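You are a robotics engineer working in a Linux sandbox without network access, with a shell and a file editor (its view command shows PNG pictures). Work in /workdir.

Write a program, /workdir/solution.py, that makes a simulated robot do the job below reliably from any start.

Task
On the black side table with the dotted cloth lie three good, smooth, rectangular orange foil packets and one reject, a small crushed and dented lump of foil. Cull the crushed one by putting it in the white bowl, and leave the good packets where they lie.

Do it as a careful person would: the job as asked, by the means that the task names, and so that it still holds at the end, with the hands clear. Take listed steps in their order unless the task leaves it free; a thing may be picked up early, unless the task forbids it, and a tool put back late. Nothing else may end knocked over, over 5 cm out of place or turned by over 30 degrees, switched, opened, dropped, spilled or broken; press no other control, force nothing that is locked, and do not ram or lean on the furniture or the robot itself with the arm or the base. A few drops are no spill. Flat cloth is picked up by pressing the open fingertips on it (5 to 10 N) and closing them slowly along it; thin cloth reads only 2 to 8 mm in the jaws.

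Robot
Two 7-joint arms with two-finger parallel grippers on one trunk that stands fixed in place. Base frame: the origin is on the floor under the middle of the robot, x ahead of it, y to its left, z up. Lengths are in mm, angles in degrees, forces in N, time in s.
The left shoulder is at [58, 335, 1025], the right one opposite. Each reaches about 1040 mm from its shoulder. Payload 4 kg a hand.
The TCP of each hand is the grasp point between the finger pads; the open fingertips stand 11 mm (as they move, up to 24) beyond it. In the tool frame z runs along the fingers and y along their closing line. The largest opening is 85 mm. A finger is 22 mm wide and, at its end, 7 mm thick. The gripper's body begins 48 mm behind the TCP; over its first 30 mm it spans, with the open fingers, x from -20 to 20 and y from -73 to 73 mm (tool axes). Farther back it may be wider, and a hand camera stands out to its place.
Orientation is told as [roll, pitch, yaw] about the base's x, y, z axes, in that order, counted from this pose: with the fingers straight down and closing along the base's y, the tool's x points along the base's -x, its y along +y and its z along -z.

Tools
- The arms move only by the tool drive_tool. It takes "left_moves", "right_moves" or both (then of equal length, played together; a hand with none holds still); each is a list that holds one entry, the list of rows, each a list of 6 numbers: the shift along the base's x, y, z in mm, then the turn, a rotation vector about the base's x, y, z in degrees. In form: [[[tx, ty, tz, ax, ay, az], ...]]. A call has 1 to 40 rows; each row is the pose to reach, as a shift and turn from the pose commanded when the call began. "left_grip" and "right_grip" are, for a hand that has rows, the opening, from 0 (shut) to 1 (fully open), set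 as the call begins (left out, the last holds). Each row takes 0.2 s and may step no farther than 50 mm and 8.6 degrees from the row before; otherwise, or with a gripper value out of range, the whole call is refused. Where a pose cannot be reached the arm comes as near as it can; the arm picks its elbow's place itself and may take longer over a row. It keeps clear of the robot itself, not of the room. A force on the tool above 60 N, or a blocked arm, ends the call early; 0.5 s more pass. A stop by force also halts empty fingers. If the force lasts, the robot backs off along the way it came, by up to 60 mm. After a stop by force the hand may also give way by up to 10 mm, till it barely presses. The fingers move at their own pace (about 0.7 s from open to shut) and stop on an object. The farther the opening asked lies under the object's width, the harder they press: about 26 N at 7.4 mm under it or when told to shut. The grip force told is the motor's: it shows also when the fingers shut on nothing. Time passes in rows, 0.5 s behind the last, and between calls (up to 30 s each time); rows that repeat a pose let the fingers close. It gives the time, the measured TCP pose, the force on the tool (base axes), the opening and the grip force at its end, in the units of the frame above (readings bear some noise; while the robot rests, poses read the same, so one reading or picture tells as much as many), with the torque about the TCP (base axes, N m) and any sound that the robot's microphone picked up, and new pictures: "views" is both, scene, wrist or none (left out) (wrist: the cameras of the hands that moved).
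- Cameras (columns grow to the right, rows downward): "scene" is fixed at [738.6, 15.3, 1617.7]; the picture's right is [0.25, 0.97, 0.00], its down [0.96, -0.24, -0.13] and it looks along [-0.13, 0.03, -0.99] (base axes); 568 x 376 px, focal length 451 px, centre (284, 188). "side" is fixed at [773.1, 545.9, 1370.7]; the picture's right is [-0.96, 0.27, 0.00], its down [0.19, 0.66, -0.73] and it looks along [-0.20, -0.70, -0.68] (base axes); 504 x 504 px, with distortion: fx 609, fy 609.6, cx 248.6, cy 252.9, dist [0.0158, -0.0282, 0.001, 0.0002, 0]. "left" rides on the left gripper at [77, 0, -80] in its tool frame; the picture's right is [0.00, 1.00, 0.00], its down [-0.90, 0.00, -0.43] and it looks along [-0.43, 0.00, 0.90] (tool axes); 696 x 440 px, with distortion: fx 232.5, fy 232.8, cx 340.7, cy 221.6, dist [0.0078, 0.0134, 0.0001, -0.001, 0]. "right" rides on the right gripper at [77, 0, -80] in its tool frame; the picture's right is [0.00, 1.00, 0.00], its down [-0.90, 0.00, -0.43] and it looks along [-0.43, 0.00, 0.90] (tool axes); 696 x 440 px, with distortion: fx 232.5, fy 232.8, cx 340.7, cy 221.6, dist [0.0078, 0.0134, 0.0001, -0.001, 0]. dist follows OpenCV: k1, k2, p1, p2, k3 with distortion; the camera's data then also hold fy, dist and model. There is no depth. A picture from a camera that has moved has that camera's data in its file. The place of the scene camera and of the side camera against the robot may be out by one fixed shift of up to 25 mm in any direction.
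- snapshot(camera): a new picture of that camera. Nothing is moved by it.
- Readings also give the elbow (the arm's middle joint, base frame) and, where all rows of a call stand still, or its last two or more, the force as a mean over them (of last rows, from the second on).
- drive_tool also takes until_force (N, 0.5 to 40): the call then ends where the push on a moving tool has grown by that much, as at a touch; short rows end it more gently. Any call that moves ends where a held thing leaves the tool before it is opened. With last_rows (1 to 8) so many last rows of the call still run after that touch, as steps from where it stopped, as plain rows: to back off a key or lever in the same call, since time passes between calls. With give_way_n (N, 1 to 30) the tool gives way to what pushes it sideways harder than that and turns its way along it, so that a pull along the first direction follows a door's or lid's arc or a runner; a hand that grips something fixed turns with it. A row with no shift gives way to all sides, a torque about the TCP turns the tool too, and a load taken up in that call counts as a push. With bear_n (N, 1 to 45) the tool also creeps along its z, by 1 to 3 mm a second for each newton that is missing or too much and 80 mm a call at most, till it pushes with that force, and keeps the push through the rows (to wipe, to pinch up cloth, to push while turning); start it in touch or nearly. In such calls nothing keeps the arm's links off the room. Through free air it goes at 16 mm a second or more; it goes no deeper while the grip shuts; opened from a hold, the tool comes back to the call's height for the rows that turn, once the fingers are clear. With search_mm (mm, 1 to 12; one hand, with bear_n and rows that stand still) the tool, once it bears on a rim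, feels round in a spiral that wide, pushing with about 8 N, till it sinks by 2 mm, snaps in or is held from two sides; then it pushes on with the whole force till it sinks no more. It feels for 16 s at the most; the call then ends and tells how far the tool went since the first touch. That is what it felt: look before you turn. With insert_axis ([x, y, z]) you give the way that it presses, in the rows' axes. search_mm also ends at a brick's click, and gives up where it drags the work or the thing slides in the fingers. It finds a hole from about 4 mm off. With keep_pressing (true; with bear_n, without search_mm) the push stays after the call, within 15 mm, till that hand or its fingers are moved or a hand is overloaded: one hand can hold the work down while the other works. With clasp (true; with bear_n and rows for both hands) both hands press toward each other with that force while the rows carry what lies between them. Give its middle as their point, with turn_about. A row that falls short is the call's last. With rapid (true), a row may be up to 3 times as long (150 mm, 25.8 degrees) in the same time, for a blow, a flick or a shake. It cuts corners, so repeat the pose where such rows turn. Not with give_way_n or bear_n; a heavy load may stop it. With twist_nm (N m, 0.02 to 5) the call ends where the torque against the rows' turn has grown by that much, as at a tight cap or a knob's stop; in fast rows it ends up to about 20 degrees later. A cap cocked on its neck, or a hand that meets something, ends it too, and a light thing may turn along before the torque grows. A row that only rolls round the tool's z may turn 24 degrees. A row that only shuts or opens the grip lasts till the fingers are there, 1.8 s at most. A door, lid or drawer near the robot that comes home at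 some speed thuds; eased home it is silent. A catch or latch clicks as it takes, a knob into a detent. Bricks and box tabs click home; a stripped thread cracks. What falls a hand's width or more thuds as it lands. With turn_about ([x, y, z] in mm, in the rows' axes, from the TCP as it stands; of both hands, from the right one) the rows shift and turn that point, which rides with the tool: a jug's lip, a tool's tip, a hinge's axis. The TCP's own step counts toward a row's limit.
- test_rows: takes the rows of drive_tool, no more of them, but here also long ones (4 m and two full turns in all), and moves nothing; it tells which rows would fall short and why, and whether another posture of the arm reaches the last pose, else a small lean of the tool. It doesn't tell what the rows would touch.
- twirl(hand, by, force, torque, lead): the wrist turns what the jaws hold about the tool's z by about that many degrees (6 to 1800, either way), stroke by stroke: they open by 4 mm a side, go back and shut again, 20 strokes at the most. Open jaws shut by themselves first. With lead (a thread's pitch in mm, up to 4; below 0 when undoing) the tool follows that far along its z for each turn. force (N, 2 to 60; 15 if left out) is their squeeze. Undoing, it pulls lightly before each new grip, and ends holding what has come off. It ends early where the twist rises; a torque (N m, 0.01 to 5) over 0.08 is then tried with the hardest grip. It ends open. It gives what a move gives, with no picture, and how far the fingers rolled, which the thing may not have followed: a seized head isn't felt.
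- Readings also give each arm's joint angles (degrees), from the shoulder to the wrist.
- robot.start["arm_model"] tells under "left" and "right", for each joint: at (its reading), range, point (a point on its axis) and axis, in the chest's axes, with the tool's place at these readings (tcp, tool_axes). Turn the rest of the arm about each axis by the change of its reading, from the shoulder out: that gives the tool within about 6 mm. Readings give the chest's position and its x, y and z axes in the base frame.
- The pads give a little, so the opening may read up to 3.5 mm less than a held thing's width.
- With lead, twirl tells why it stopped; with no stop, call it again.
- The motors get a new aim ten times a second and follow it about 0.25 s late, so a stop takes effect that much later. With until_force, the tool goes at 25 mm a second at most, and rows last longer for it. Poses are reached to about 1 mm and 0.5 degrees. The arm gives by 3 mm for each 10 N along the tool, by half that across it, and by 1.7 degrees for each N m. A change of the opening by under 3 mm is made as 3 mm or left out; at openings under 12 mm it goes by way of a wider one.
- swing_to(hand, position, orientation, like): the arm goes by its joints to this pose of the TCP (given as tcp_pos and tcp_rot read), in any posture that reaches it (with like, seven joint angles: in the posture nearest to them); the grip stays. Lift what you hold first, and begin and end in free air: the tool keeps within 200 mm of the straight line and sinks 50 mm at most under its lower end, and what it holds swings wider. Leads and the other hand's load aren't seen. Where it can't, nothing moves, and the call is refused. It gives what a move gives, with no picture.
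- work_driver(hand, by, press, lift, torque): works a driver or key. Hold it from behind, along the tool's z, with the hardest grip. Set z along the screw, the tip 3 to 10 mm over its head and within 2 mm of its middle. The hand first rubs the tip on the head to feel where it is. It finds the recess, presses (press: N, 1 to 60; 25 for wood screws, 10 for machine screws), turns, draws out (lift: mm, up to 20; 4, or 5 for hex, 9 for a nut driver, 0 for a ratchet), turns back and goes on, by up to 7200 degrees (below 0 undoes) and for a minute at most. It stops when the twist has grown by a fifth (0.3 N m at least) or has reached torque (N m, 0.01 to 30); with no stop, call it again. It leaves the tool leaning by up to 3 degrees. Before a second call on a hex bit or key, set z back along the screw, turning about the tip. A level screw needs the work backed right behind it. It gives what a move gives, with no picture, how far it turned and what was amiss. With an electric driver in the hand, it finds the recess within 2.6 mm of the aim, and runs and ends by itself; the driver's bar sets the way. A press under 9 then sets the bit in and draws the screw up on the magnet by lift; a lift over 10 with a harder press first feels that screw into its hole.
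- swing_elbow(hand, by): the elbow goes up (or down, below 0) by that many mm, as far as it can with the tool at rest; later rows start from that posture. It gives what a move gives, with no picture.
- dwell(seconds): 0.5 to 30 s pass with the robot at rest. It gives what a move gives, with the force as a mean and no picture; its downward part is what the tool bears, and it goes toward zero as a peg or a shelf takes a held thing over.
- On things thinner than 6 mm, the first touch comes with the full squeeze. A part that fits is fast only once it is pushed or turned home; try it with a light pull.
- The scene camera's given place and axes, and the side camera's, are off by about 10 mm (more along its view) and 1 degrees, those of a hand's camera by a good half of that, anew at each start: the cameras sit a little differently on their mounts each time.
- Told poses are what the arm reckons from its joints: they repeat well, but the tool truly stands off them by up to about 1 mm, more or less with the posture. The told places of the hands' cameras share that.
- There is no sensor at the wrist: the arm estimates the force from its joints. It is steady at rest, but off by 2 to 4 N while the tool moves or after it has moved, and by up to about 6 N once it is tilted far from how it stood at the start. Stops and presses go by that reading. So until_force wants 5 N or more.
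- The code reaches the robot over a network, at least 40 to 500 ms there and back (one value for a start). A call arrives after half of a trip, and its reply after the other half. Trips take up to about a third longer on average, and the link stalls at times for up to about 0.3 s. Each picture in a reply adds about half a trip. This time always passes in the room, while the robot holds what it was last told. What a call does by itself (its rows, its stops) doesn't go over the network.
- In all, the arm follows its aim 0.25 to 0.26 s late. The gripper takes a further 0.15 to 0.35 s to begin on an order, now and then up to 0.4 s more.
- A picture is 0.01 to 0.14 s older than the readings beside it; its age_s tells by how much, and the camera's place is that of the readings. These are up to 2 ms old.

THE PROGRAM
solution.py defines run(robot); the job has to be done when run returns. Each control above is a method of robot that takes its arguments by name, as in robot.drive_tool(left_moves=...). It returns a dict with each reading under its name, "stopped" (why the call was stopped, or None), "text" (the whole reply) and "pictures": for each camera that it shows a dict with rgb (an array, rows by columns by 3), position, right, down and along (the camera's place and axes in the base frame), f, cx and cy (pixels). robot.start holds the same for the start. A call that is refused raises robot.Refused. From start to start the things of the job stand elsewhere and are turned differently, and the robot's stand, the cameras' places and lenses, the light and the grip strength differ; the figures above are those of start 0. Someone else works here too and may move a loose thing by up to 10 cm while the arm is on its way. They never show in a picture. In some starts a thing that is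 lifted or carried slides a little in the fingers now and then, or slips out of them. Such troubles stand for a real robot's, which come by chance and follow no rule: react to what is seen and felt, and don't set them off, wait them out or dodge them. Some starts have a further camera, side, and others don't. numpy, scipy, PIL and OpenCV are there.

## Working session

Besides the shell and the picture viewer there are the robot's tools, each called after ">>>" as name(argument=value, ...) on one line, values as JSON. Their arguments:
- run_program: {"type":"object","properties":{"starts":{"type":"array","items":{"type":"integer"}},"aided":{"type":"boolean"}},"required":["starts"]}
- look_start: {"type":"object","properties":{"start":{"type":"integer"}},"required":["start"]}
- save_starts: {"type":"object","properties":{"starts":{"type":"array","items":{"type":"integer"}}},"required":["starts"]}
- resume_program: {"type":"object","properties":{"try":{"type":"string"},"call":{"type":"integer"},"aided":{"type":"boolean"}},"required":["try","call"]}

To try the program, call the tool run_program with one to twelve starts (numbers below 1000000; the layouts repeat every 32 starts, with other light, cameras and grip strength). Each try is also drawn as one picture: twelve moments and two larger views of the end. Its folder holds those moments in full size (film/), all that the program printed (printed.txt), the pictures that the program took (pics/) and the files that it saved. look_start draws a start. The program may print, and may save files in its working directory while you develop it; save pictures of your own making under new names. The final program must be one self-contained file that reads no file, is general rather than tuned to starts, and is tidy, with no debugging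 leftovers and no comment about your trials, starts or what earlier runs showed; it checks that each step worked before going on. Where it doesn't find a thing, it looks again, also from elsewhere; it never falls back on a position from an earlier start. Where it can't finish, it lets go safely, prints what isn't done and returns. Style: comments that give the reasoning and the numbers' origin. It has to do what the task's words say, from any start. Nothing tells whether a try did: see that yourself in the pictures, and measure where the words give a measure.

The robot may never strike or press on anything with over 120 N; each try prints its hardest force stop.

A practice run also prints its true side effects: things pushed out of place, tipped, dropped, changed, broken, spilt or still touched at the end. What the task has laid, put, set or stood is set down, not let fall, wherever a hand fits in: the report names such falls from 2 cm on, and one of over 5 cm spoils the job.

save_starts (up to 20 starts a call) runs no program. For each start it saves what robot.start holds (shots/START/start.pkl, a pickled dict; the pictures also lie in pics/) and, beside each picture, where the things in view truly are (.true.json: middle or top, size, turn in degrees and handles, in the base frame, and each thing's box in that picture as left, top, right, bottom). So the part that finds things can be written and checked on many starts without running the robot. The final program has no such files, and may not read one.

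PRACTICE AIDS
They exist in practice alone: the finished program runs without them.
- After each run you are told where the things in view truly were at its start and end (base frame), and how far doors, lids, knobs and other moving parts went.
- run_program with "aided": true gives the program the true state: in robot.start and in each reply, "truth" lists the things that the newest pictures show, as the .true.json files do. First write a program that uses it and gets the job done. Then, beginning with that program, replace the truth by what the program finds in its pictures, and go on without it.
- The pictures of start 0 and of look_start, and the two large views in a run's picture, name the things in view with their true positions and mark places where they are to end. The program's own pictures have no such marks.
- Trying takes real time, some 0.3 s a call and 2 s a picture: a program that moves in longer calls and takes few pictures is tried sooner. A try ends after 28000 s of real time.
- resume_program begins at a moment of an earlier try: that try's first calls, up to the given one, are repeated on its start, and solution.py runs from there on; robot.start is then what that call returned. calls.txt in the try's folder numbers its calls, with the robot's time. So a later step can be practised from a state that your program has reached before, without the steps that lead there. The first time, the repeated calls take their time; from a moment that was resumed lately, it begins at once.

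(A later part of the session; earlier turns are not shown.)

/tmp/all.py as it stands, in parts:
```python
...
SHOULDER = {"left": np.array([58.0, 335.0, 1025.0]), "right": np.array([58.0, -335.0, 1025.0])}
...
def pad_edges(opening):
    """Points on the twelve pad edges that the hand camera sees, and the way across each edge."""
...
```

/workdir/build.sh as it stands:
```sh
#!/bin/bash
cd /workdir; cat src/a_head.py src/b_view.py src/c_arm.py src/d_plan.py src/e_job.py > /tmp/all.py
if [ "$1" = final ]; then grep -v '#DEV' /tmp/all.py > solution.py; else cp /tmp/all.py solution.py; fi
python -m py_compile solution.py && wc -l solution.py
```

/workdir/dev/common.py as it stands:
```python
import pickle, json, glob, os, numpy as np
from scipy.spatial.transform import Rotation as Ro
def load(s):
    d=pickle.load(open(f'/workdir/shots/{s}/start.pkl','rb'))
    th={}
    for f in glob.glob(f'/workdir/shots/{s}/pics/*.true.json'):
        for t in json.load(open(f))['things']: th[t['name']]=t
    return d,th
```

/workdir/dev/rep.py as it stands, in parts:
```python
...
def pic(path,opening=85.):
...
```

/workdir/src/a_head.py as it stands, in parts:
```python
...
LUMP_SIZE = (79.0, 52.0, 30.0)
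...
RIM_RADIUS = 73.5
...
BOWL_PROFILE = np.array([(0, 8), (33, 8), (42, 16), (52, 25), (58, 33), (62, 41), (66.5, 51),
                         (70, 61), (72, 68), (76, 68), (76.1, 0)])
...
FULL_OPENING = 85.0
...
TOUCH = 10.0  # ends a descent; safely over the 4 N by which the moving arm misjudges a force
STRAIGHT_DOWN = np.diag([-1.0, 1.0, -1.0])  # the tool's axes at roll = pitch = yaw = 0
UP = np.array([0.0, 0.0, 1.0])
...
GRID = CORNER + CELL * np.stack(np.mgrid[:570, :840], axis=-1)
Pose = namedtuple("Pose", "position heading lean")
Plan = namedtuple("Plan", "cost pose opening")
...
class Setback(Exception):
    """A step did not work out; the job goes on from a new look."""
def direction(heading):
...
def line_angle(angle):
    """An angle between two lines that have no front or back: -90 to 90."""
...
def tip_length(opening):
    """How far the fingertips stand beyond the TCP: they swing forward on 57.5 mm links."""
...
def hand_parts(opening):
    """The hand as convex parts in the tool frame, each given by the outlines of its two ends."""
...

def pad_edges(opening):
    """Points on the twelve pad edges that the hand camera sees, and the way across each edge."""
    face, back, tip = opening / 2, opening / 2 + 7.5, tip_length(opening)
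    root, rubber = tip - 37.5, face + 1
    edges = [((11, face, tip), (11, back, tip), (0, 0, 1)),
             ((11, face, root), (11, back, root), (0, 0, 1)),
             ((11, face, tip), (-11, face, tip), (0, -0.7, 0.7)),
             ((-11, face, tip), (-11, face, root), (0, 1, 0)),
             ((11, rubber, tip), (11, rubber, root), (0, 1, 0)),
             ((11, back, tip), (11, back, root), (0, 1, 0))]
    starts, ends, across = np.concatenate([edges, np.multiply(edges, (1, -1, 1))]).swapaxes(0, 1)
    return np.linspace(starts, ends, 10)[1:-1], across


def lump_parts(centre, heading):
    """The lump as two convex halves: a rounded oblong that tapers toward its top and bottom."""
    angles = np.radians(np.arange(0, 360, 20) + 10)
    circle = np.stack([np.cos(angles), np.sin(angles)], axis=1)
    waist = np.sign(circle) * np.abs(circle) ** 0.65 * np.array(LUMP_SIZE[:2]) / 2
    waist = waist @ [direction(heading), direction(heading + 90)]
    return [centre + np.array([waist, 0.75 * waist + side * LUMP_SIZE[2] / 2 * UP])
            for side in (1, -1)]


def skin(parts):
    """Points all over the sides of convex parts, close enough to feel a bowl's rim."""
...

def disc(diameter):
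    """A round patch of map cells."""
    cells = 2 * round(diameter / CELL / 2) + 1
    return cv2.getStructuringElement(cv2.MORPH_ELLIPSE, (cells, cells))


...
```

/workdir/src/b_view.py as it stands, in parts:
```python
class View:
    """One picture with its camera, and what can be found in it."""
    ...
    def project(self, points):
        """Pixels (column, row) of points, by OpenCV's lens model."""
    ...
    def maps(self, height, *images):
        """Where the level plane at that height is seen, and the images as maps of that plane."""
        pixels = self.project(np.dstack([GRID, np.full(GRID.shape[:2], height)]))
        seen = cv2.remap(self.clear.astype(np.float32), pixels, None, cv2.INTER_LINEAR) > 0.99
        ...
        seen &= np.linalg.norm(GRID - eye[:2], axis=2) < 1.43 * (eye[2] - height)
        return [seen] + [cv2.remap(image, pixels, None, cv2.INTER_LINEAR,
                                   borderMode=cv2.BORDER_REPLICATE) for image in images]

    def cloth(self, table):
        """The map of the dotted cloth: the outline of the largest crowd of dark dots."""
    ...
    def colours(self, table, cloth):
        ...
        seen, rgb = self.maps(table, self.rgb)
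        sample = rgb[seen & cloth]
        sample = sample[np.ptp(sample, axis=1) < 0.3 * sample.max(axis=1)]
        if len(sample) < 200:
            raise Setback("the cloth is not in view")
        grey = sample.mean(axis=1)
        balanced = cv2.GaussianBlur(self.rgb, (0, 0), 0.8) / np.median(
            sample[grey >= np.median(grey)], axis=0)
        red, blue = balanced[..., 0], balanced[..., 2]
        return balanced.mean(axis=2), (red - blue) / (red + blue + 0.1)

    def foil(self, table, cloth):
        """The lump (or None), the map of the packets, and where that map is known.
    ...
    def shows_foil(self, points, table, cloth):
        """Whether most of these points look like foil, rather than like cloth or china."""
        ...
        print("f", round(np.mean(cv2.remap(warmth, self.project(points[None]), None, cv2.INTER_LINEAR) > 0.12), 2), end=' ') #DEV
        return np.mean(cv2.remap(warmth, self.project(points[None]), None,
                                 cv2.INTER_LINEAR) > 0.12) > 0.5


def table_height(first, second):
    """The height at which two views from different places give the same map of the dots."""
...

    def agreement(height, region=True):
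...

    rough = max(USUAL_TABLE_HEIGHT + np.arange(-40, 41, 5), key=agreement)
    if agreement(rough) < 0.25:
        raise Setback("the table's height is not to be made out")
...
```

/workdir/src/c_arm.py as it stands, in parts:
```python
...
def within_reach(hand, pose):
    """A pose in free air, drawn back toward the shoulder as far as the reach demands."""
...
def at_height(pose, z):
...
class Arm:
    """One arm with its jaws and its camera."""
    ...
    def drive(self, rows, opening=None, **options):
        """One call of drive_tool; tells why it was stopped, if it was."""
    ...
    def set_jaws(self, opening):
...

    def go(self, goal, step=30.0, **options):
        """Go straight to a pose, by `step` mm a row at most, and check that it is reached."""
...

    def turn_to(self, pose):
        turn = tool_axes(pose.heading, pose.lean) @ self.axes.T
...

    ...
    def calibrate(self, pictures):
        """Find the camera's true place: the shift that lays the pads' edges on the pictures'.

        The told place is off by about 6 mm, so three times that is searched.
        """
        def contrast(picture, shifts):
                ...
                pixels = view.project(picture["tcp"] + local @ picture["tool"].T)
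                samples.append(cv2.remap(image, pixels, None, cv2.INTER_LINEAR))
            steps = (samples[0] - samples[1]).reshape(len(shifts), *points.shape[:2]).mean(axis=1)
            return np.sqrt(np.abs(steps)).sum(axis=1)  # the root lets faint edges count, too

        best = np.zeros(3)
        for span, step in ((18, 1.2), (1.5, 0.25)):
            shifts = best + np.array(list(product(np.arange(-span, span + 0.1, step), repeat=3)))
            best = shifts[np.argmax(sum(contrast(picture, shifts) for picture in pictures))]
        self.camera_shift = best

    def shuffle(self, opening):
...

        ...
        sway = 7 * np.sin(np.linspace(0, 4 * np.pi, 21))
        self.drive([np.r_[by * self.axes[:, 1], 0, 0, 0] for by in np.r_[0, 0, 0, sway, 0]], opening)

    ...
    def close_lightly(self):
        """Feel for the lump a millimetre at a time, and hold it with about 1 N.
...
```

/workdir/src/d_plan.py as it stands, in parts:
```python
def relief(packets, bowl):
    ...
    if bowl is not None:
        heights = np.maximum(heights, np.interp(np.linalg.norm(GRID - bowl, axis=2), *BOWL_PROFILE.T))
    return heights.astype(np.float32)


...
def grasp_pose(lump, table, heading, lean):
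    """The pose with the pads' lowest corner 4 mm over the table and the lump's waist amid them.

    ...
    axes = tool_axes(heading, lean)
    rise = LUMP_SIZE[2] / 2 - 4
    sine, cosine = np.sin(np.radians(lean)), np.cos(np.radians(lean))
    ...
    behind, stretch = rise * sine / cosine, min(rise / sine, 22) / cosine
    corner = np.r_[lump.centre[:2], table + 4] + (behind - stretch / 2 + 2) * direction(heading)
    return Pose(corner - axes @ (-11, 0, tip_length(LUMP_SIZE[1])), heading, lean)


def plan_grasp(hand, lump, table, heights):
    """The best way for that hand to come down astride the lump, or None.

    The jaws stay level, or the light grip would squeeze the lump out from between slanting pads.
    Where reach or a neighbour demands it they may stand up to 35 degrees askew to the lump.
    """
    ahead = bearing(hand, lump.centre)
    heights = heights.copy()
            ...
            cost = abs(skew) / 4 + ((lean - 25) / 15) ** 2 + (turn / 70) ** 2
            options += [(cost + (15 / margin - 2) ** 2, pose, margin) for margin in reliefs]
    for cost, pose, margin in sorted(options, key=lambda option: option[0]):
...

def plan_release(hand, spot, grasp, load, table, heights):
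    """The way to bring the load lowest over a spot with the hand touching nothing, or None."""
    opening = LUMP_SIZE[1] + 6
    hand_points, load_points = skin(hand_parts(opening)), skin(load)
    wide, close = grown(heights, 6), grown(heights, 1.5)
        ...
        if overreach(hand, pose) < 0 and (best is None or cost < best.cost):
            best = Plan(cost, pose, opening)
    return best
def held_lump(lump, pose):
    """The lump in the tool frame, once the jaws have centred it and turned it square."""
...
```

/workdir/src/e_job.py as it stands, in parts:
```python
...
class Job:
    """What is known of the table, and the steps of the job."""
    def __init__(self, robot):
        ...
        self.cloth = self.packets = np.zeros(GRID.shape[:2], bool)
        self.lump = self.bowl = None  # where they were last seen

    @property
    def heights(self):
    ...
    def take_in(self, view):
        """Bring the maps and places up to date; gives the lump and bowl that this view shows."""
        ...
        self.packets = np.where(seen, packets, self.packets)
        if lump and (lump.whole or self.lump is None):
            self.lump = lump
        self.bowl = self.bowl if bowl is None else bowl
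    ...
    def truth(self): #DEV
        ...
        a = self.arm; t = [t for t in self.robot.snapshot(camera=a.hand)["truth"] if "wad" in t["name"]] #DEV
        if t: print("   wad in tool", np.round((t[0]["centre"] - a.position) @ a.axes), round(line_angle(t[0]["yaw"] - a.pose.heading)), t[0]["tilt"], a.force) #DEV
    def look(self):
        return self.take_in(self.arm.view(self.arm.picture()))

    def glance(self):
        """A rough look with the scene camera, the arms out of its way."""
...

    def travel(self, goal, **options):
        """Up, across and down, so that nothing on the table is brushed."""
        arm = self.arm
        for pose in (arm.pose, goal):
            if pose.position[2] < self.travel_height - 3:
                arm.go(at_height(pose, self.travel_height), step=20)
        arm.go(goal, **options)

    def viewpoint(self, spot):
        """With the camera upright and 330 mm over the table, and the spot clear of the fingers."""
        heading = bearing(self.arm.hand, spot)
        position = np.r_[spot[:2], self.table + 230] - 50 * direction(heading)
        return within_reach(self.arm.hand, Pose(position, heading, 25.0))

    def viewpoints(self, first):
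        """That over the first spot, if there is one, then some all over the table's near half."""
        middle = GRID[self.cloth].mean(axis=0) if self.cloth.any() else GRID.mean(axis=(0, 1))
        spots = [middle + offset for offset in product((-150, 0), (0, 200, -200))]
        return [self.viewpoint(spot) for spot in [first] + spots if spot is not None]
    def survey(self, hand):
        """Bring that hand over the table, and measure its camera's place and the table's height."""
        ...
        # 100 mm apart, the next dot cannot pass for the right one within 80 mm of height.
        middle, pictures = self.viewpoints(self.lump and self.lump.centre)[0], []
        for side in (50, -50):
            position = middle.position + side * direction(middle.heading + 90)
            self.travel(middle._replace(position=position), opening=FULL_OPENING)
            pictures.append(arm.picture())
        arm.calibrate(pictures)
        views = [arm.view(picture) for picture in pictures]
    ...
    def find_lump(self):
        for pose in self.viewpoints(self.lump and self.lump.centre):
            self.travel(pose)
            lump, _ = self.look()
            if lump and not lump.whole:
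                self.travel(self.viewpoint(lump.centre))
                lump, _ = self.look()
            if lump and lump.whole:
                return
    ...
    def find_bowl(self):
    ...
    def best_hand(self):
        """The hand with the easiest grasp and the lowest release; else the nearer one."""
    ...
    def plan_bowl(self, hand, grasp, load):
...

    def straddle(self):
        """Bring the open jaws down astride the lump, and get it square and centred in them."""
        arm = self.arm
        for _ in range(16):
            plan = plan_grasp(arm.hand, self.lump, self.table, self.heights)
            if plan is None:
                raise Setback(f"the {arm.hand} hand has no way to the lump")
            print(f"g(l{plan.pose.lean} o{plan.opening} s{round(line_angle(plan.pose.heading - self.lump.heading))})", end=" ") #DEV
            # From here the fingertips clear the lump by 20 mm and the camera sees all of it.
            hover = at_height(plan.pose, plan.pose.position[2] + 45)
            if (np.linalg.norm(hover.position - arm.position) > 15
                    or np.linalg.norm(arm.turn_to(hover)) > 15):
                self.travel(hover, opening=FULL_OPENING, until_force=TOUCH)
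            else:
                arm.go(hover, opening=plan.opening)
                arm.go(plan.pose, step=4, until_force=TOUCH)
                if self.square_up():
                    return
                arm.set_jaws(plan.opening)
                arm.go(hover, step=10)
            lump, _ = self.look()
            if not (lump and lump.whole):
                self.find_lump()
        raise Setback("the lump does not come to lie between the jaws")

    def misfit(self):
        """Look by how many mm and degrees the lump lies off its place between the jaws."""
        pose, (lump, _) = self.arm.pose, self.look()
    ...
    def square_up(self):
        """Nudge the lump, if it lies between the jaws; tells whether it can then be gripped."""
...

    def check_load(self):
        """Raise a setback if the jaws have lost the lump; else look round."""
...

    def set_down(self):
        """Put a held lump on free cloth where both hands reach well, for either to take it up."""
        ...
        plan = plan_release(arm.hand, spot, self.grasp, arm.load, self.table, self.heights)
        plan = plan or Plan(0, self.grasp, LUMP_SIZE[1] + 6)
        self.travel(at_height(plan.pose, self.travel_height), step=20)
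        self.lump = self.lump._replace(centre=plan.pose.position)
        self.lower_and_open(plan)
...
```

```bash
cd /workdir/dev && cat > q12.py <<'E'
from rep import *
import pickle
np.set_printoptions(precision=2)
def prep(p):
    v=View(p); return v,cv2.GaussianBlur(np.log(v.grey + 10), (0, 0), 0.7),p
def steps(vp, shifts, off):
    view,image,picture=vp
    points, across = pad_edges(picture["opening"])
    points=points+np.r_[off,off][:,None]*across
    samples = []
    for side in (0.6, -0.6):
        local = (points + side * across).reshape(-1, 3) - shifts[:, None]
        pixels = view.project(picture["tcp"] + local @ picture["tool"].T)
        samples.append(cv2.remap(image, pixels, None, cv2.INTER_LINEAR, borderMode=cv2.BORDER_REPLICATE))
    s=(samples[0] - samples[1]).reshape(len(shifts), *points.shape[:2]).mean(axis=1)
    return s*np.tile([1,1,1,-1,1,-1],2)
def score(P,sh,off): return sum(np.sqrt(np.maximum(steps(p,sh,off),0)).sum(1) for p in P)
runs=sorted(glob.glob('../runs/03[678]_*')); D=[]
for run in runs:
    for hand in SHOULDER:
        fs=sorted(glob.glob(f'{run}/pics/*_{hand}.png'))[1:3]
        if len(fs)==2: break
    D.append([prep(pic(f)) for f in fs])
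if __name__=='__main__':
  off=np.array([-3.5,0,0,0,0,0.])
  g=np.arange(-18,18.1,1.2); S=np.array(list(product(g,repeat=3)))
  B=[S[score(P,S,off).argmax()] for P in D]
  F=np.array(list(product(np.arange(-1.5,1.6,.25),repeat=3)))
  for it in range(4):
    B=[(b+F)[score(P,b+F,off).argmax()] for P,b in zip(D,B)]
    for e in range(6):
        ds=np.arange(-2,2.01,.1); r=[]
        for d in ds:
            o=off.copy(); o[e]+=d
            r.append(sum(np.sqrt(np.maximum(steps(p,b[None],o)[0,[e,e+6]],0)).sum() for P,b in zip(D,B) for p in P))
        off[e]+=ds[np.argmax(r)]
    print(off,np.mean([score(P,b[None],off) for P,b in zip(D,B)]))
  for run,P,b in zip(runs,D,B): print(run[-7:],b,round(float(score(P,b[None],off)[0]),1),np.round(sum(steps(p,b[None],off)[0] for p in P)/2,1))
  pickle.dump((off,B),open('off.pkl','wb'))
E
python q12.py
```

```text
[-3.4  0.1 -0.3  0.3  0.7 -0.6] 15.806622531722537
[-3.4  0.1 -0.3  0.4  0.7 -0.5] 15.869509137982032
[-3.4  0.1 -0.4  0.4  0.8 -0.5] 15.905698807504452
[-3.3  0.1 -0.4  0.4  0.8 -0.4] 15.92361622653046
_start1 [-4.05 -1.45  6.45] 16.6 [0.3 0.4 0.9 0.9 0.6 0.3 0.3 0.3 0.8 0.2 0.6 0.5]
start18 [-5.05  0.95 -0.95] 17.8 [0.2 0.6 1.  0.8 0.6 0.5 0.1 0.5 0.7 1.  0.7 0.6]
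_start5 [  4.1    1.7  -12.75] 16.7 [0.1 0.4 0.8 0.7 0.6 0.4 0.2 0.4 0.7 0.8 0.6 0.4]
_start8 [-2.65 -1.9  12.25] 18.8 [0.1 0.8 1.  1.1 0.6 0.5 0.1 0.7 0.9 0.9 0.8 0.6]
_start1 [-4.05 -1.45  6.45] 16.7 [0.3 0.5 0.9 0.9 0.6 0.3 0.4 0.3 0.8 0.2 0.6 0.4]
start10 [ 3.35 -0.25 -6.  ] 15.4 [ 0.2  0.5  1.1  1.   0.6  0.5 -0.2  0.5  0.1  0.1  0.6  0.6]
start11 [-1.2  -7.45  2.4 ] 15.9 [0.1 0.5 0.9 0.4 0.5 0.4 0.1 0.5 0.6 0.5 0.6 0.5]
start12 [-2.65 -0.7  15.85] 13.1 [ 0.2  0.4  1.1  1.1  0.5  0.3 -0.   0.   0.   0.1  0.5  0.5]
start13 [0.75 3.85 2.15] 15.8 [0.1 0.6 0.7 0.2 0.5 0.4 0.1 0.5 0.7 0.6 0.6 0.5]
start14 [ 1.7  -3.6   1.65] 16.3 [0.  0.6 0.9 0.2 0.7 0.5 0.  0.6 0.6 0.9 0.7 0.6]
_start2 [ 1.9   2.9  -2.15] 16.7 [0.2 0.6 0.6 0.3 0.7 0.6 0.1 0.4 0.7 0.8 0.7 0.6]
_start3 [1.45 1.45 0.7 ] 18.5 [0.2 0.6 1.  0.3 0.7 0.5 0.3 0.6 1.  1.1 0.7 0.6]
_start4 [ -0.25  -3.6  -11.25] 14.1 [0.  0.4 0.7 1.  0.5 0.4 0.1 0.3 0.3 0.1 0.6 0.6]
_start6 [ 4.55 -1.2  -3.6 ] 14.6 [-0.3  0.5  0.4  0.3  0.6  0.6  0.1  0.5  0.5  0.3  0.6  0.6]
_start7 [-3.85  5.5  -1.7 ] 15.1 [0.1 0.3 0.7 0.4 0.6 0.4 0.1 0.2 0.6 0.8 0.6 0.5]
_start9 [-1.2  -0.25  8.4 ] 15.6 [ 0.3  0.5  1.2  1.2  0.6  0.5 -0.1  0.4  0.2  0.1  0.6  0.6]
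tart975 [ 1.45  3.85 16.8 ] 16.8 [ 0.2  0.6  1.   0.3  0.7  0.5 -0.1  0.5  0.9  0.7  0.7  0.6]
tart976 [-1.2  -3.85  2.65] 14.8 [ 0.1  0.6  1.   1.   0.6  0.4 -0.1  0.4  0.1  0.1  0.6  0.6]
tart977 [ 0.25  3.35 -2.4 ] 15.7 [ 0.1  0.5  0.9  0.6  0.6  0.5 -0.1  0.5  0.3  0.5  0.7  0.6]
tart979 [-1.65 -4.3  -8.9 ] 17.4 [0.2 0.5 0.8 1.  0.6 0.4 0.3 0.3 0.8 0.8 0.6 0.5]
tart980 [-4.8   1.9   2.65] 14.1 [ 0.1  0.6  0.7  0.5  0.6  0.5 -0.2  0.3  0.2  0.2  0.5  0.6]
tart981 [ 1.9  -2.15  0.75] 15.2 [-0.2  0.5  0.4  0.3  0.7  0.7 -0.   0.5  0.7  0.5  0.7  0.6]
tart982 [-9.85  0.7   7.7 ] 16.3 [ 0.1  0.6  0.7  0.5  0.6  0.5 -0.   0.4  0.6  0.8  0.7  0.6]
tart983 [ 6.5  -3.1   2.65] 17.5 [0.1 0.6 0.8 0.7 0.6 0.5 0.1 0.5 0.7 0.9 0.7 0.6]
tart984 [ 1.45 -2.9  -0.95] 13.6 [ 0.2  0.4  0.8  0.9  0.5  0.3 -0.   0.4  0.1  0.1  0.5  0.4]
tart985 [ 5.3   2.65 -3.6 ] 15.3 [-0.3  0.6  0.1  0.1  0.7  0.8  0.1  0.6  1.1  0.8  0.7  0.6]
tart986 [ -1.2  -11.75   1.9 ] 16.2 [0.3 0.5 1.2 1.3 0.6 0.4 0.1 0.5 0.3 0.  0.7 0.6]
tart987 [-5.5   5.05  3.6 ] 15.2 [0.3 0.6 1.  1.1 0.6 0.4 0.1 0.3 0.3 0.  0.6 0.6]
```

```bash
cd /workdir && python - <<'E'
import re
s=open('src/a_head.py').read()
a=s.index('def pad_edges'); b=s.index('def lump_parts')
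s=s[:a]+'''def pad_edges(opening):
    """Points on the ten pad edges that the hand camera sees, and their ways from dark to light.

    A pad is a light grey plate with 1.8 mm of black rubber on its face, and has rounded corners.
    """
    face, rubber, back = opening / 2 + np.array([0.4, 1.8, 7.1])
    root, tip = tip_length(opening) - np.array([37.4, 0.3])
    edges = [((11, face, root), (11, back, root), (0, 0, 1)),
             ((11, face, tip), (-11, face, tip), (0, -0.7, 0.7)),
             ((-11, face, tip - 3), (-11, face, root), (0, -1, 0)),
             ((11, rubber, tip - 3), (11, rubber, root), (0, 1, 0)),
             ((11, back, tip - 3), (11, back, root), (0, -1, 0))]
    starts, ends, across = np.concatenate([edges, np.multiply(edges, (1, -1, 1))]).swapaxes(0, 1)
    return np.linspace(starts, ends, 10)[1:-1], across


'''+s[b:]
open('src/a_head.py','w').write(s)
s=open('src/c_arm.py').read()
s=s.replace('''                samples.append(cv2.remap(image, pixels, None, cv2.INTER_LINEAR))
''','''                samples.append(sample(image, pixels))
''').replace("return np.sqrt(np.abs(steps)).sum(axis=1)  # the root lets faint edges count, too","return np.sqrt(np.maximum(steps, 0)).sum(axis=1)  # the root lets faint edges count")
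open('src/c_arm.py','w').write(s)
s=open('src/a_head.py').read()
s=s.replace('''def disc(diameter):''','''def sample(image, pixels):
    """An image's values at pixels; its border is continued, so that it makes no edge."""
    return cv2.remap(image, pixels, None, cv2.INTER_LINEAR, borderMode=cv2.BORDER_REPLICATE)


def disc(diameter):''')
open('src/a_head.py','w').write(s)
s=open('src/b_view.py').read()
s=s.replace('''        return [seen] + [cv2.remap(image, pixels, None, cv2.INTER_LINEAR,
                                   borderMode=cv2.BORDER_REPLICATE) for image in images]''','''        return [seen] + [sample(image, pixels) for image in images]''')
s=s.replace('''        sample = rgb[seen & cloth]
        sample = sample[np.ptp(sample, axis=1) < 0.3 * sample.max(axis=1)]
        if len(sample) < 200:
            raise Setback("the cloth is not in view")
        grey = sample.mean(axis=1)
        balanced = cv2.GaussianBlur(self.rgb, (0, 0), 0.8) / np.median(
            sample[grey >= np.median(grey)], axis=0)
''','''        plain = rgb[seen & cloth]
        plain = plain[np.ptp(plain, axis=1) < 0.3 * plain.max(axis=1)]
        if len(plain) < 200:
            raise Setback("the cloth is not in view")
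        grey = plain.mean(axis=1)
        white = np.median(plain[grey >= np.median(grey)], axis=0)
        balanced = cv2.GaussianBlur(self.rgb, (0, 0), 0.8) / white
''')
s=s.replace('''        return np.mean(cv2.remap(warmth, self.project(points[None]), None,
                                 cv2.INTER_LINEAR) > 0.12) > 0.5''','''        return np.mean(sample(warmth, self.project(points[None])) > 0.12) > 0.5''')
open('src/b_view.py','w').write(s)
E
cd dev; cat > q13.py <<'E'
from rep import *
runs=sorted(glob.glob('../runs/03[678]_*')); R=[]
for run in runs:
    for hand in SHOULDER:
        fs=sorted(glob.glob(f'{run}/pics/*_{hand}.png'))[1:3]
        if len(fs)==2: break
    P=[pic(f) for f in fs]; arm=Arm.__new__(Arm); arm.load=[]; arm.calibrate(P); V=[arm.view(p) for p in P]; t=table_height(*V)
    _,th=load(int(run.split('start')[1])%32); w=[v for k,v in th.items() if 'wad' in k][0]
    e=[]
    for v,p in zip(V,P):
        l=v.foil(t,v.cloth(t))[0]
        if l and l.whole:
            h=np.degrees(np.arctan2(p['tool'][0,1],-p['tool'][1,1])); d=l.centre-w['centre']; e.append([d@direction(h),d@direction(h+90)])
    print(run[-7:],arm.camera_shift,t,np.mean(e,0) if e else None); R.append([t,*(np.mean(e,0) if e else [np.nan]*2)])
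print(np.nanmedian(R,0),np.nanstd(R,0))
E
python q13.py
```

```text
_start1 [-4.1 -1.5  6.5] 702.0 [0.5 0.4]
start18 [-5.1  0.9 -1. ] 701.0 [2.  2.5]
_start5 [  4.1   1.7 -12.8] 702.0 [3.1 3.1]
_start8 [-2.7 -1.9 12. ] 703.0 [ 1.8 -0.3]
_start1 [-4.1 -1.5  6.5] 703.0 [0.4 0.3]
start10 [ 3.3 -0.3 -6.3] 702.0 [-0.6  1.3]
start11 [-1.2 -7.5  2.4] 704.0 [2.  1.3]
start12 [-2.7 -0.7 15.8] 701.0 [0.  0.2]
start13 [0.9 3.8 1.9] 702.0 [0.1 0.1]
start14 [ 1.7 -3.4  1.6] 703.0 [-0.5  1. ]
_start2 [ 1.9  2.9 -2.2] 703.0 [ 1.8 -1.2]
_start3 [1.4 1.4 0.7] 701.0 [ 0.2 -0.3]
_start4 [ -0.3  -3.6 -11.5] 705.0 [-0.5  2. ]
_start6 [ 4.5 -1.2 -3.6] 704.0 [-0.2  0.7]
_start7 [-3.9  5.5 -1.7] 704.0 [-1.8  0.6]
_start9 [-1.2 -0.3  8.1] 702.0 [-2.7  0.8]
tart975 [ 1.7  3.8 16.8] 702.0 [ 2.5 -0.7]
tart976 [-1.2 -3.6  2.6] 703.0 [ 1.7 -1.5]
tart977 [ 0.2  3.3 -2.2] 702.0 [2.2 3.5]
tart979 [-1.7 -4.3 -8.9] 703.0 [ 2.7 -0.9]
tart980 [-4.8  1.9  2.6] 704.0 [-1.6  1.2]
tart981 [ 1.9 -2.2  0.5] 702.0 [1.1 2.4]
tart982 [-9.9  0.7  7.7] 702.0 [-2.2  3. ]
tart983 [ 6.4 -3.4  2.6] 703.0 [0.6 1.2]
tart984 [ 1.4 -2.9 -1. ] 703.0 [ 1.6 -0.2]
tart985 [ 5.3  2.6 -3.6] 702.0 [-1.3  0. ]
tart986 [ -1.2 -11.8   1.9] 703.0 [0.2 2.7]
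tart987 [-5.5  5.   3.6] 701.0 [-0.1  1.3]
[702.5   0.3   0.7] [1.  1.5 1.3]
```

```bash
cd /workdir/runs/038_start979 && cat printed.txt | cut -c1-400 | head -30; sed -n 1,45p calls.txt | cut -c1-220
```

```text
right 688.0 g(l35 o75 s0) g(l35 o70 s0) Setback: the right hand does not get to its pose
Setback: stopped in row 3 (right hand): the held thing left the tool; the commanded pose is now the measured one
right 687.0 g(l35 o75 s0) g(l35 o75 s0) Setback: stopped in row 4 (right hand): the force on the tool changed by as much as was asked; the commanded pose now lies on the row's line, as far along as the tool got
right 686.0 g(l35 o75 s0) g(l35 o75 s0) Setback: stopped in row 4 (right hand): the force on the tool changed by as much as was asked; the commanded pose now lies on the row's line, as far along as the tool got
right 686.0 g(l35 o75 s0) g(l35 o75 s0) Setback: stopped in row 4 (right hand): the force on the tool changed by as much as was asked; the commanded pose now lies on the row's line, as far along as the tool got
right 687.0 g(l35 o75 s0) g(l35 o75 s0) Setback: stopped in row 4 (right hand): the force on the tool changed by as much as was asked; the commanded pose now lies on the row's line, as far along as the tool got
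right 687.0 g(l35 o75 s0) g(l35 o75 s0) Setback: stopped in row 4 (right hand): the force on the tool changed by as much as was asked; the commanded pose now lies on the row's line, as far along as the tool got
Setback: the left hand does not get to its pose
Not done: the crushed lump is not in the bowl.
1 1.9 s drive_tool
2 3.6 s drive_tool
3 3.9 s snapshot
4 6.6 s drive_tool
5 15.4 s swing_to
6 19.3 s drive_tool
7 19.7 s snapshot
8 21.9 s drive_tool
9 22.2 s snapshot
10 30.0 s drive_tool
11 30.4 s snapshot
12 33.4 s drive_tool
13 33.7 s snapshot
14 37.2 s drive_tool
15 40.5 s drive_tool
16 40.9 s snapshot
17 42.9 s drive_tool
18 46.6 s drive_tool
19 48.8 s drive_tool
20 50.4 s drive_tool
21 52.4 s drive_tool
22 54.8 s drive_tool
23 57.1 s drive_tool
24 57.5 s snapshot
25 59.7 s drive_tool
26 60.0 s snapshot
27 67.8 s drive_tool
28 68.1 s snapshot
29 71.1 s drive_tool
30 71.5 s snapshot
31 75.1 s drive_tool
32 78.3 s drive_tool
33 78.7 s snapshot
34 80.8 s drive_tool
35 84.4 s drive_tool
36 86.1 s drive_tool
37 88.2 s drive_tool
38 90.9 s drive_tool
39 93.2 s drive_tool
40 93.5 s snapshot
41 95.8 s drive_tool
42 96.2 s snapshot
43 103.9 s drive_tool
44 104.2 s snapshot
45 107.3 s drive_tool
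```

```bash
cd /workdir && python - <<'E'
def sub(f,*pairs):
    s=open(f).read()
    for a,b in pairs:
        assert s.count(a)==1,(f,a)
        s=s.replace(a,b)
    open(f,'w').write(s)
s=open('src/c_arm.py').read()
a=s.index('    def go(self'); b=s.index('    def turn_to')
s=s[:a]+'''    def move(self, goal, step, **options):
        """Straight toward a pose, by `step` mm a row at most; tells why it stopped, if it did."""
        start = self.pose
        changes = [np.subtract(end, begin) for begin, end in zip(start, goal)]
        # 5 degrees each of heading and lean stay under the 8.6 that a row may turn.
        count = int(max(np.linalg.norm(changes[0]) / step, *np.abs(changes[1:]) / 5)) + 1
        path = [within_reach(self.hand, Pose(*[a + share * b for a, b in zip(start, changes)]))
                for share in np.r_[1:count, count, count, count] / count]  # it rests at the end
        for first in range(0, len(path), 20):
            rows = [np.r_[pose.position - self.position, self.turn_to(pose)]
                    for pose in path[first:first + 20]]
            stopped = self.drive(rows, **options)
            if stopped:
                return stopped
        return None

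    def is_at(self, pose, slack):
        """Whether the hand is within so many mm of a pose, and within half as many degrees."""
        return (np.linalg.norm(pose.position - self.position) < slack
                and np.linalg.norm(self.turn_to(pose)) < slack / 2)

    def go(self, goal, step=30.0, slack=2.0, **options):
        """Go to a pose through free air, and check that it is reached."""
        goal = within_reach(self.hand, goal)
        for _ in range(3):
            stopped = self.move(goal, step, **options)
            if stopped:
                raise Setback(stopped)
            if self.is_at(goal, slack):
                return
            print("again", np.round(goal.position - self.position), np.round(self.turn_to(goal), 1), end=" ") #DEV
        raise Setback(f"the {self.hand} hand does not get to its pose")

    def lower(self, goal):
        """Sink gently to a pose; gives the mm by which a touch has kept the hand from it."""
        stopped = self.move(goal, 4, until_force=TOUCH)
        if stopped or np.linalg.norm(goal.position - self.position) > 1.2: print("low", np.round(goal.position - self.position, 1), stopped, end=" ") #DEV
        return np.linalg.norm(goal.position - self.position)

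    def rise(self, height):
        """Straight up. A stop on the way only means that something has come free of the hand."""
        for _ in range(3):
            if self.position[2] < height - 3:
                stopped = self.move(at_height(self.pose, height), 12)
                if stopped: print("rise", stopped, end=" ") #DEV

'''+s[b:]
open('src/c_arm.py','w').write(s)
sub('src/c_arm.py',
('''        The told place is off by about 6 mm, so three times that is searched.
''','''        The told place is off by about 6 mm, and 9 along the fingers; three times that is searched.
'''),
('''        best = np.zeros(3)
        for span, step in ((18, 1.2), (1.5, 0.25)):
            shifts = best + np.array(list(product(np.arange(-span, span + 0.1, step), repeat=3)))
''','''        best, grid = np.zeros(3), np.array(list(product(range(-15, 16), repeat=3)))
        for spacing in ((1.2, 1.2, 1.8), 0.2):
            shifts = best + grid * spacing
'''),
('''        self.drive([np.r_[by * self.axes[:, 1], 0, 0, 0] for by in np.r_[0, 0, 0, sway, 0]], opening)''',
'''        rows = [np.r_[by * self.axes[:, 1], 0, 0, 0] for by in np.r_[0, 0, 0, sway, 0]]
        self.drive(rows, opening)'''))
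sub('src/b_view.py',('    if agreement(rough) < 0.25:','    if not agreement(rough) > 0.25:'))
sub('src/d_plan.py',
('''        heights = np.maximum(heights, np.interp(np.linalg.norm(GRID - bowl, axis=2), *BOWL_PROFILE.T))''',
'''        radii = np.linalg.norm(GRID - bowl, axis=2)
        heights = np.maximum(heights, np.interp(radii, *BOWL_PROFILE.T))'''),
('def plan_grasp(hand, lump, table, heights):','def plan_grasp(hand, lump, table, heights, earlier=None):'),
('''    Where reach or a neighbour demands it they may stand up to 35 degrees askew to the lump.
''','''    Where reach or a neighbour demands it they may stand up to 35 degrees askew to the lump.
    An earlier plan is kept to, unless another is clearly better.
'''),
('''            options += [''','''            if earlier:
                change = np.hypot(pose.heading - earlier.pose.heading, lean - earlier.pose.lean)
                cost += min(change / 10, 3)
            options += ['''))
s=open('src/e_job.py').read()
a=s.index('    def travel(self'); b=s.index('    def viewpoint(self')
s=s[:a]+'''    def travel(self, goal, **options):
        """Up, across and down, so that nothing on the table is brushed."""
        self.arm.rise(self.travel_height)
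        if goal.position[2] < self.travel_height - 3:
            self.arm.go(at_height(goal, self.travel_height), step=20)
        self.arm.go(goal, **options)

    def picture_from(self, pose):
        """A pose nearby does as well, since a picture comes with its camera's place."""
        self.travel(pose, slack=60, opening=None if self.arm.load else FULL_OPENING)
        return self.arm.picture()

    def look(self, pose=None):
        """A look with the hand camera, from a pose or from where the hand is."""
        picture = self.picture_from(pose) if pose else self.arm.picture()
        return self.take_in(self.arm.view(picture))

'''+s[b:]
a=s.index('    def straddle(self'); b=s.index('    def misfit(self')
s=s[:a]+'''    def straddle(self):
        """Bring the open jaws down astride the lump, and get it square and centred in them."""
        arm, plan = self.arm, None
        for _ in range(16):
            plan = plan_grasp(arm.hand, self.lump, self.table, self.heights, plan)
            if plan is None:
                raise Setback(f"the {arm.hand} hand has no way to the lump")
            print(f"g(l{plan.pose.lean} o{plan.opening} s{round(line_angle(plan.pose.heading - self.lump.heading))})", end=" ") #DEV
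            # From here the fingertips clear the lump by 20 mm and the camera sees all of it.
            hover = at_height(plan.pose, plan.pose.position[2] + 45)
            if arm.is_at(hover, slack=20):
                arm.go(hover, opening=plan.opening)
                short = arm.lower(plan.pose)
                if short < 3 and self.square_up():
                    return
                if 3 <= short < 15:  # a touch too low for a packet or the lump: it is the table
                    self.table += short + PAD_CLEARANCE
                arm.set_jaws(plan.opening)
                arm.rise(hover.position[2])
            else:
                self.travel(hover, opening=FULL_OPENING, until_force=TOUCH)
            lump, _ = self.look()
            if not (lump and lump.whole):
                self.find_lump()
        raise Setback("the lump does not come to lie between the jaws")

'''+s[b:]
a=s.index('    def check_load(self'); b=s.index('    def set_down(self')
s=s[:a]+'''    def look_at_load(self):
        """See whether the jaws still hold the lump; gives the bowl, if that is in view too."""
        arm = self.arm
        view = arm.view(arm.picture())
        points = skin(arm.load)
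        core = 0.8 * points + 0.2 * points.mean(axis=0)
        if not view.shows_foil(arm.position + core @ arm.axes.T, self.table, self.cloth):
            arm.load = []
        return self.take_in(view)[1]

    def pick(self):
        arm = self.arm
        self.straddle()
        arm.close_lightly()
        print(" ".join(arm.log[2:]), end=" "); self.truth() #DEV
        self.grasp, arm.load = arm.pose, held_lump(self.lump, arm.pose)
        arm.rise(self.travel_height)
        self.truth() #DEV
        self.look_at_load()
        if not arm.load:
            raise Setback("the lump has not come up with the jaws")

    def lower_and_open(self, plan):
        """Tells whether the lump was let go; that is not done where it would fall over 15 mm."""
        arm = self.arm
        if arm.lower(plan.pose) < 15:
            print("sq", round(np.mean([self.robot.dwell(seconds=.5)[arm.hand + "_finger_force"] for _ in range(4)]), 1), end=" ") #DEV
            arm.set_jaws(plan.opening)
            arm.load = []
        arm.rise(self.travel_height)
        return not arm.load

    def put_in_bowl(self):
        """Carry the lump over the bowl, look whether that is still there, and set the lump down."""
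        arm, confirmed = self.arm, False
        for _ in range(5):
            aim, plan = self.bowl, self.plan_bowl(arm.hand, self.grasp, arm.load)
            if plan is None:
                raise Setback(f"the {arm.hand} hand does not reach into the bowl")
            print(f"rel(c{plan.cost:.0f} l{plan.pose.lean})", end=" ") #DEV
            self.travel(at_height(plan.pose, self.travel_height), step=20)
            bowl = self.look_at_load()
            if not arm.load:
                raise Setback("the lump has slipped from the jaws")
            in_place = confirmed if bowl is None else np.linalg.norm(bowl - aim) < 6
            if in_place and self.lower_and_open(plan):
                return
            if bowl is None:  # gone, or hidden by the hand: look from higher up
                self.find_bowl()
                confirmed = np.linalg.norm(self.bowl - aim) < 6
        raise Setback("the lump cannot be brought down into the bowl")

'''+s[b:]
a=s.index('        self.lump = self.lump._replace(centre=plan.pose.position)')
s=s[:a]+'''        if not self.lower_and_open(plan):
            raise Setback("the lump cannot be set down")
        self.lump = self.lump._replace(centre=np.r_[plan.pose.position[:2], self.lump.centre[2]])

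    def let_go(self):
        """Get the hand up and empty, from whatever state a setback has left it in."""
        arm = self.arm
        if arm is None:
            return
        if not arm.load and arm.opening < RELEASE_OPENING - 1:
            arm.set_jaws(RELEASE_OPENING)
        arm.rise(self.travel_height)
        if arm.load:
            self.look_at_load()
        if arm.load:
            self.set_down()

    def is_done(self):
        return np.linalg.norm(self.lump.centre[:2] - self.bowl) < RIM_RADIUS - LUMP_SIZE[1] / 2

    def attempt(self):
        """One go at the job, from whatever state; tells whether the lump is seen in the bowl."""
        self.let_go()
        self.survey(self.best_hand())
        self.find_bowl()
        self.find_lump()
        if self.is_done():
            return True
        if self.best_hand() != self.arm.hand:
            raise Setback("the other hand is better placed")
        self.pick()
        self.put_in_bowl()
        lump, bowl = self.look(self.viewpoint(self.bowl))
        return lump is not None and bowl is not None and self.is_done()

    def guarded(self, step):
        """Do a step; a setback in it is told, and counts against the hand at work."""
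        try:
            return step()
        except (Setback, self.robot.Refused) as setback:
            print(f"Setback: {setback}")
            if self.arm:
                self.setbacks[self.arm.hand] += 1
            return False


def run(robot):
    job = Job(robot)
    job.guarded(job.glance)
    done = any(job.guarded(job.attempt) for _ in range(8))
    job.guarded(job.let_go)
    print("The crushed lump lies in the bowl." if done else
          "Not done: the crushed lump was not seen to lie in the bowl.")
'''
open('src/e_job.py','w').write(s)
sub('src/e_job.py',
('''    def look(self):
        return self.take_in(self.arm.view(self.arm.picture()))

''',''),
('''        self.lump = self.bowl = None  # where they were last seen
''','''        self.lump = self.bowl = None  # where they were last seen
        self.grasp = None  # the pose in which the lump was taken
'''),
('''        middle, pictures = self.viewpoints(self.lump and self.lump.centre)[0], []
        for side in (50, -50):
            position = middle.position + side * direction(middle.heading + 90)
            self.travel(middle._replace(position=position), opening=FULL_OPENING)
            pictures.append(arm.picture())
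''','''        middle = self.viewpoints(self.lump and self.lump.centre)[0]
        aside = 50 * direction(middle.heading + 90)
        pictures = [self.picture_from(middle._replace(position=middle.position + side * aside))
                    for side in (1, -1)]
'''),
('''            self.travel(pose)
            lump, _ = self.look()
            if lump and not lump.whole:
                self.travel(self.viewpoint(lump.centre))
                lump, _ = self.look()
''','''            lump, _ = self.look(pose)
            if lump and not lump.whole:
                lump, _ = self.look(self.viewpoint(lump.centre))
'''),
('''            self.travel(pose)
            if self.look()[1] is not None:''','''            if self.look(pose)[1] is not None:'''),
('Plan(0, self.grasp, LUMP_SIZE[1] + 6)','Plan(0, self.grasp, RELEASE_OPENING)'),
('''        if lump and (lump.whole or self.lump is None):
''','''        if self.arm and getattr(self, "fine", 0): #DEV
            if lump and lump.whole and self.lump and np.linalg.norm(lump.centre - self.lump.centre) > 12 and (self.bowl is None or np.linalg.norm(lump.centre[:2] - self.bowl) > 47): print("LUMP MOVED", np.round(lump.centre - self.lump.centre)[:2], end=" ") #DEV
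            if bowl is not None and self.bowl is not None and np.linalg.norm(bowl - self.bowl) > 12: print("BOWL MOVED", np.round(bowl - self.bowl), end=" ") #DEV
        elif self.arm and lump and self.lump and np.linalg.norm(lump.centre - self.lump.centre) > 45: print("LUMP moved?", np.round(lump.centre - self.lump.centre)[:2], end=" ") #DEV
        self.fine = self.arm is not None and (getattr(self, "fine", 0) or bowl is not None) #DEV
        if lump and (lump.whole or self.lump is None):
'''),
('''t[0]["tilt"], a.force) #DEV
''','''t[0]["tilt"], a.force) #DEV
'''))
sub('src/a_head.py',('''STRAIGHT_DOWN =''','''PAD_CLEARANCE = 4.0  # over the table in a grasp: the table's height is measured to about 2 mm
RELEASE_OPENING = LUMP_SIZE[1] + 6  # frees the lump, and is still narrow enough for the bowl
STRAIGHT_DOWN ='''))
sub('src/d_plan.py',
('''    """The pose with the pads' lowest corner 4 mm over the table and the lump's waist amid them.''','''    """The pose with the pads' lowest corner just over the table and the lump's waist amid them.'''),
('rise = LUMP_SIZE[2] / 2 - 4','rise = LUMP_SIZE[2] / 2 - PAD_CLEARANCE'),
('''    corner = np.r_[lump.centre[:2], table + 4] + (behind - stretch / 2 + 2) * direction(heading)
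''','''    corner = np.r_[lump.centre[:2], table + PAD_CLEARANCE]
    corner += (behind - stretch / 2 + 2) * direction(heading)
'''),
('''    opening = LUMP_SIZE[1] + 6
    hand_points, load_points = skin(hand_parts(opening)), skin(load)''','''    hand_points, load_points = skin(hand_parts(RELEASE_OPENING)), skin(load)'''),
('best = Plan(cost, pose, opening)','best = Plan(cost, pose, RELEASE_OPENING)'))
E
./build.sh final && awk 'length>100' solution.py; python -m pyflakes solution.py 2>/dev/null; ./build.sh
```

```text
912 solution.py
940 solution.py
```

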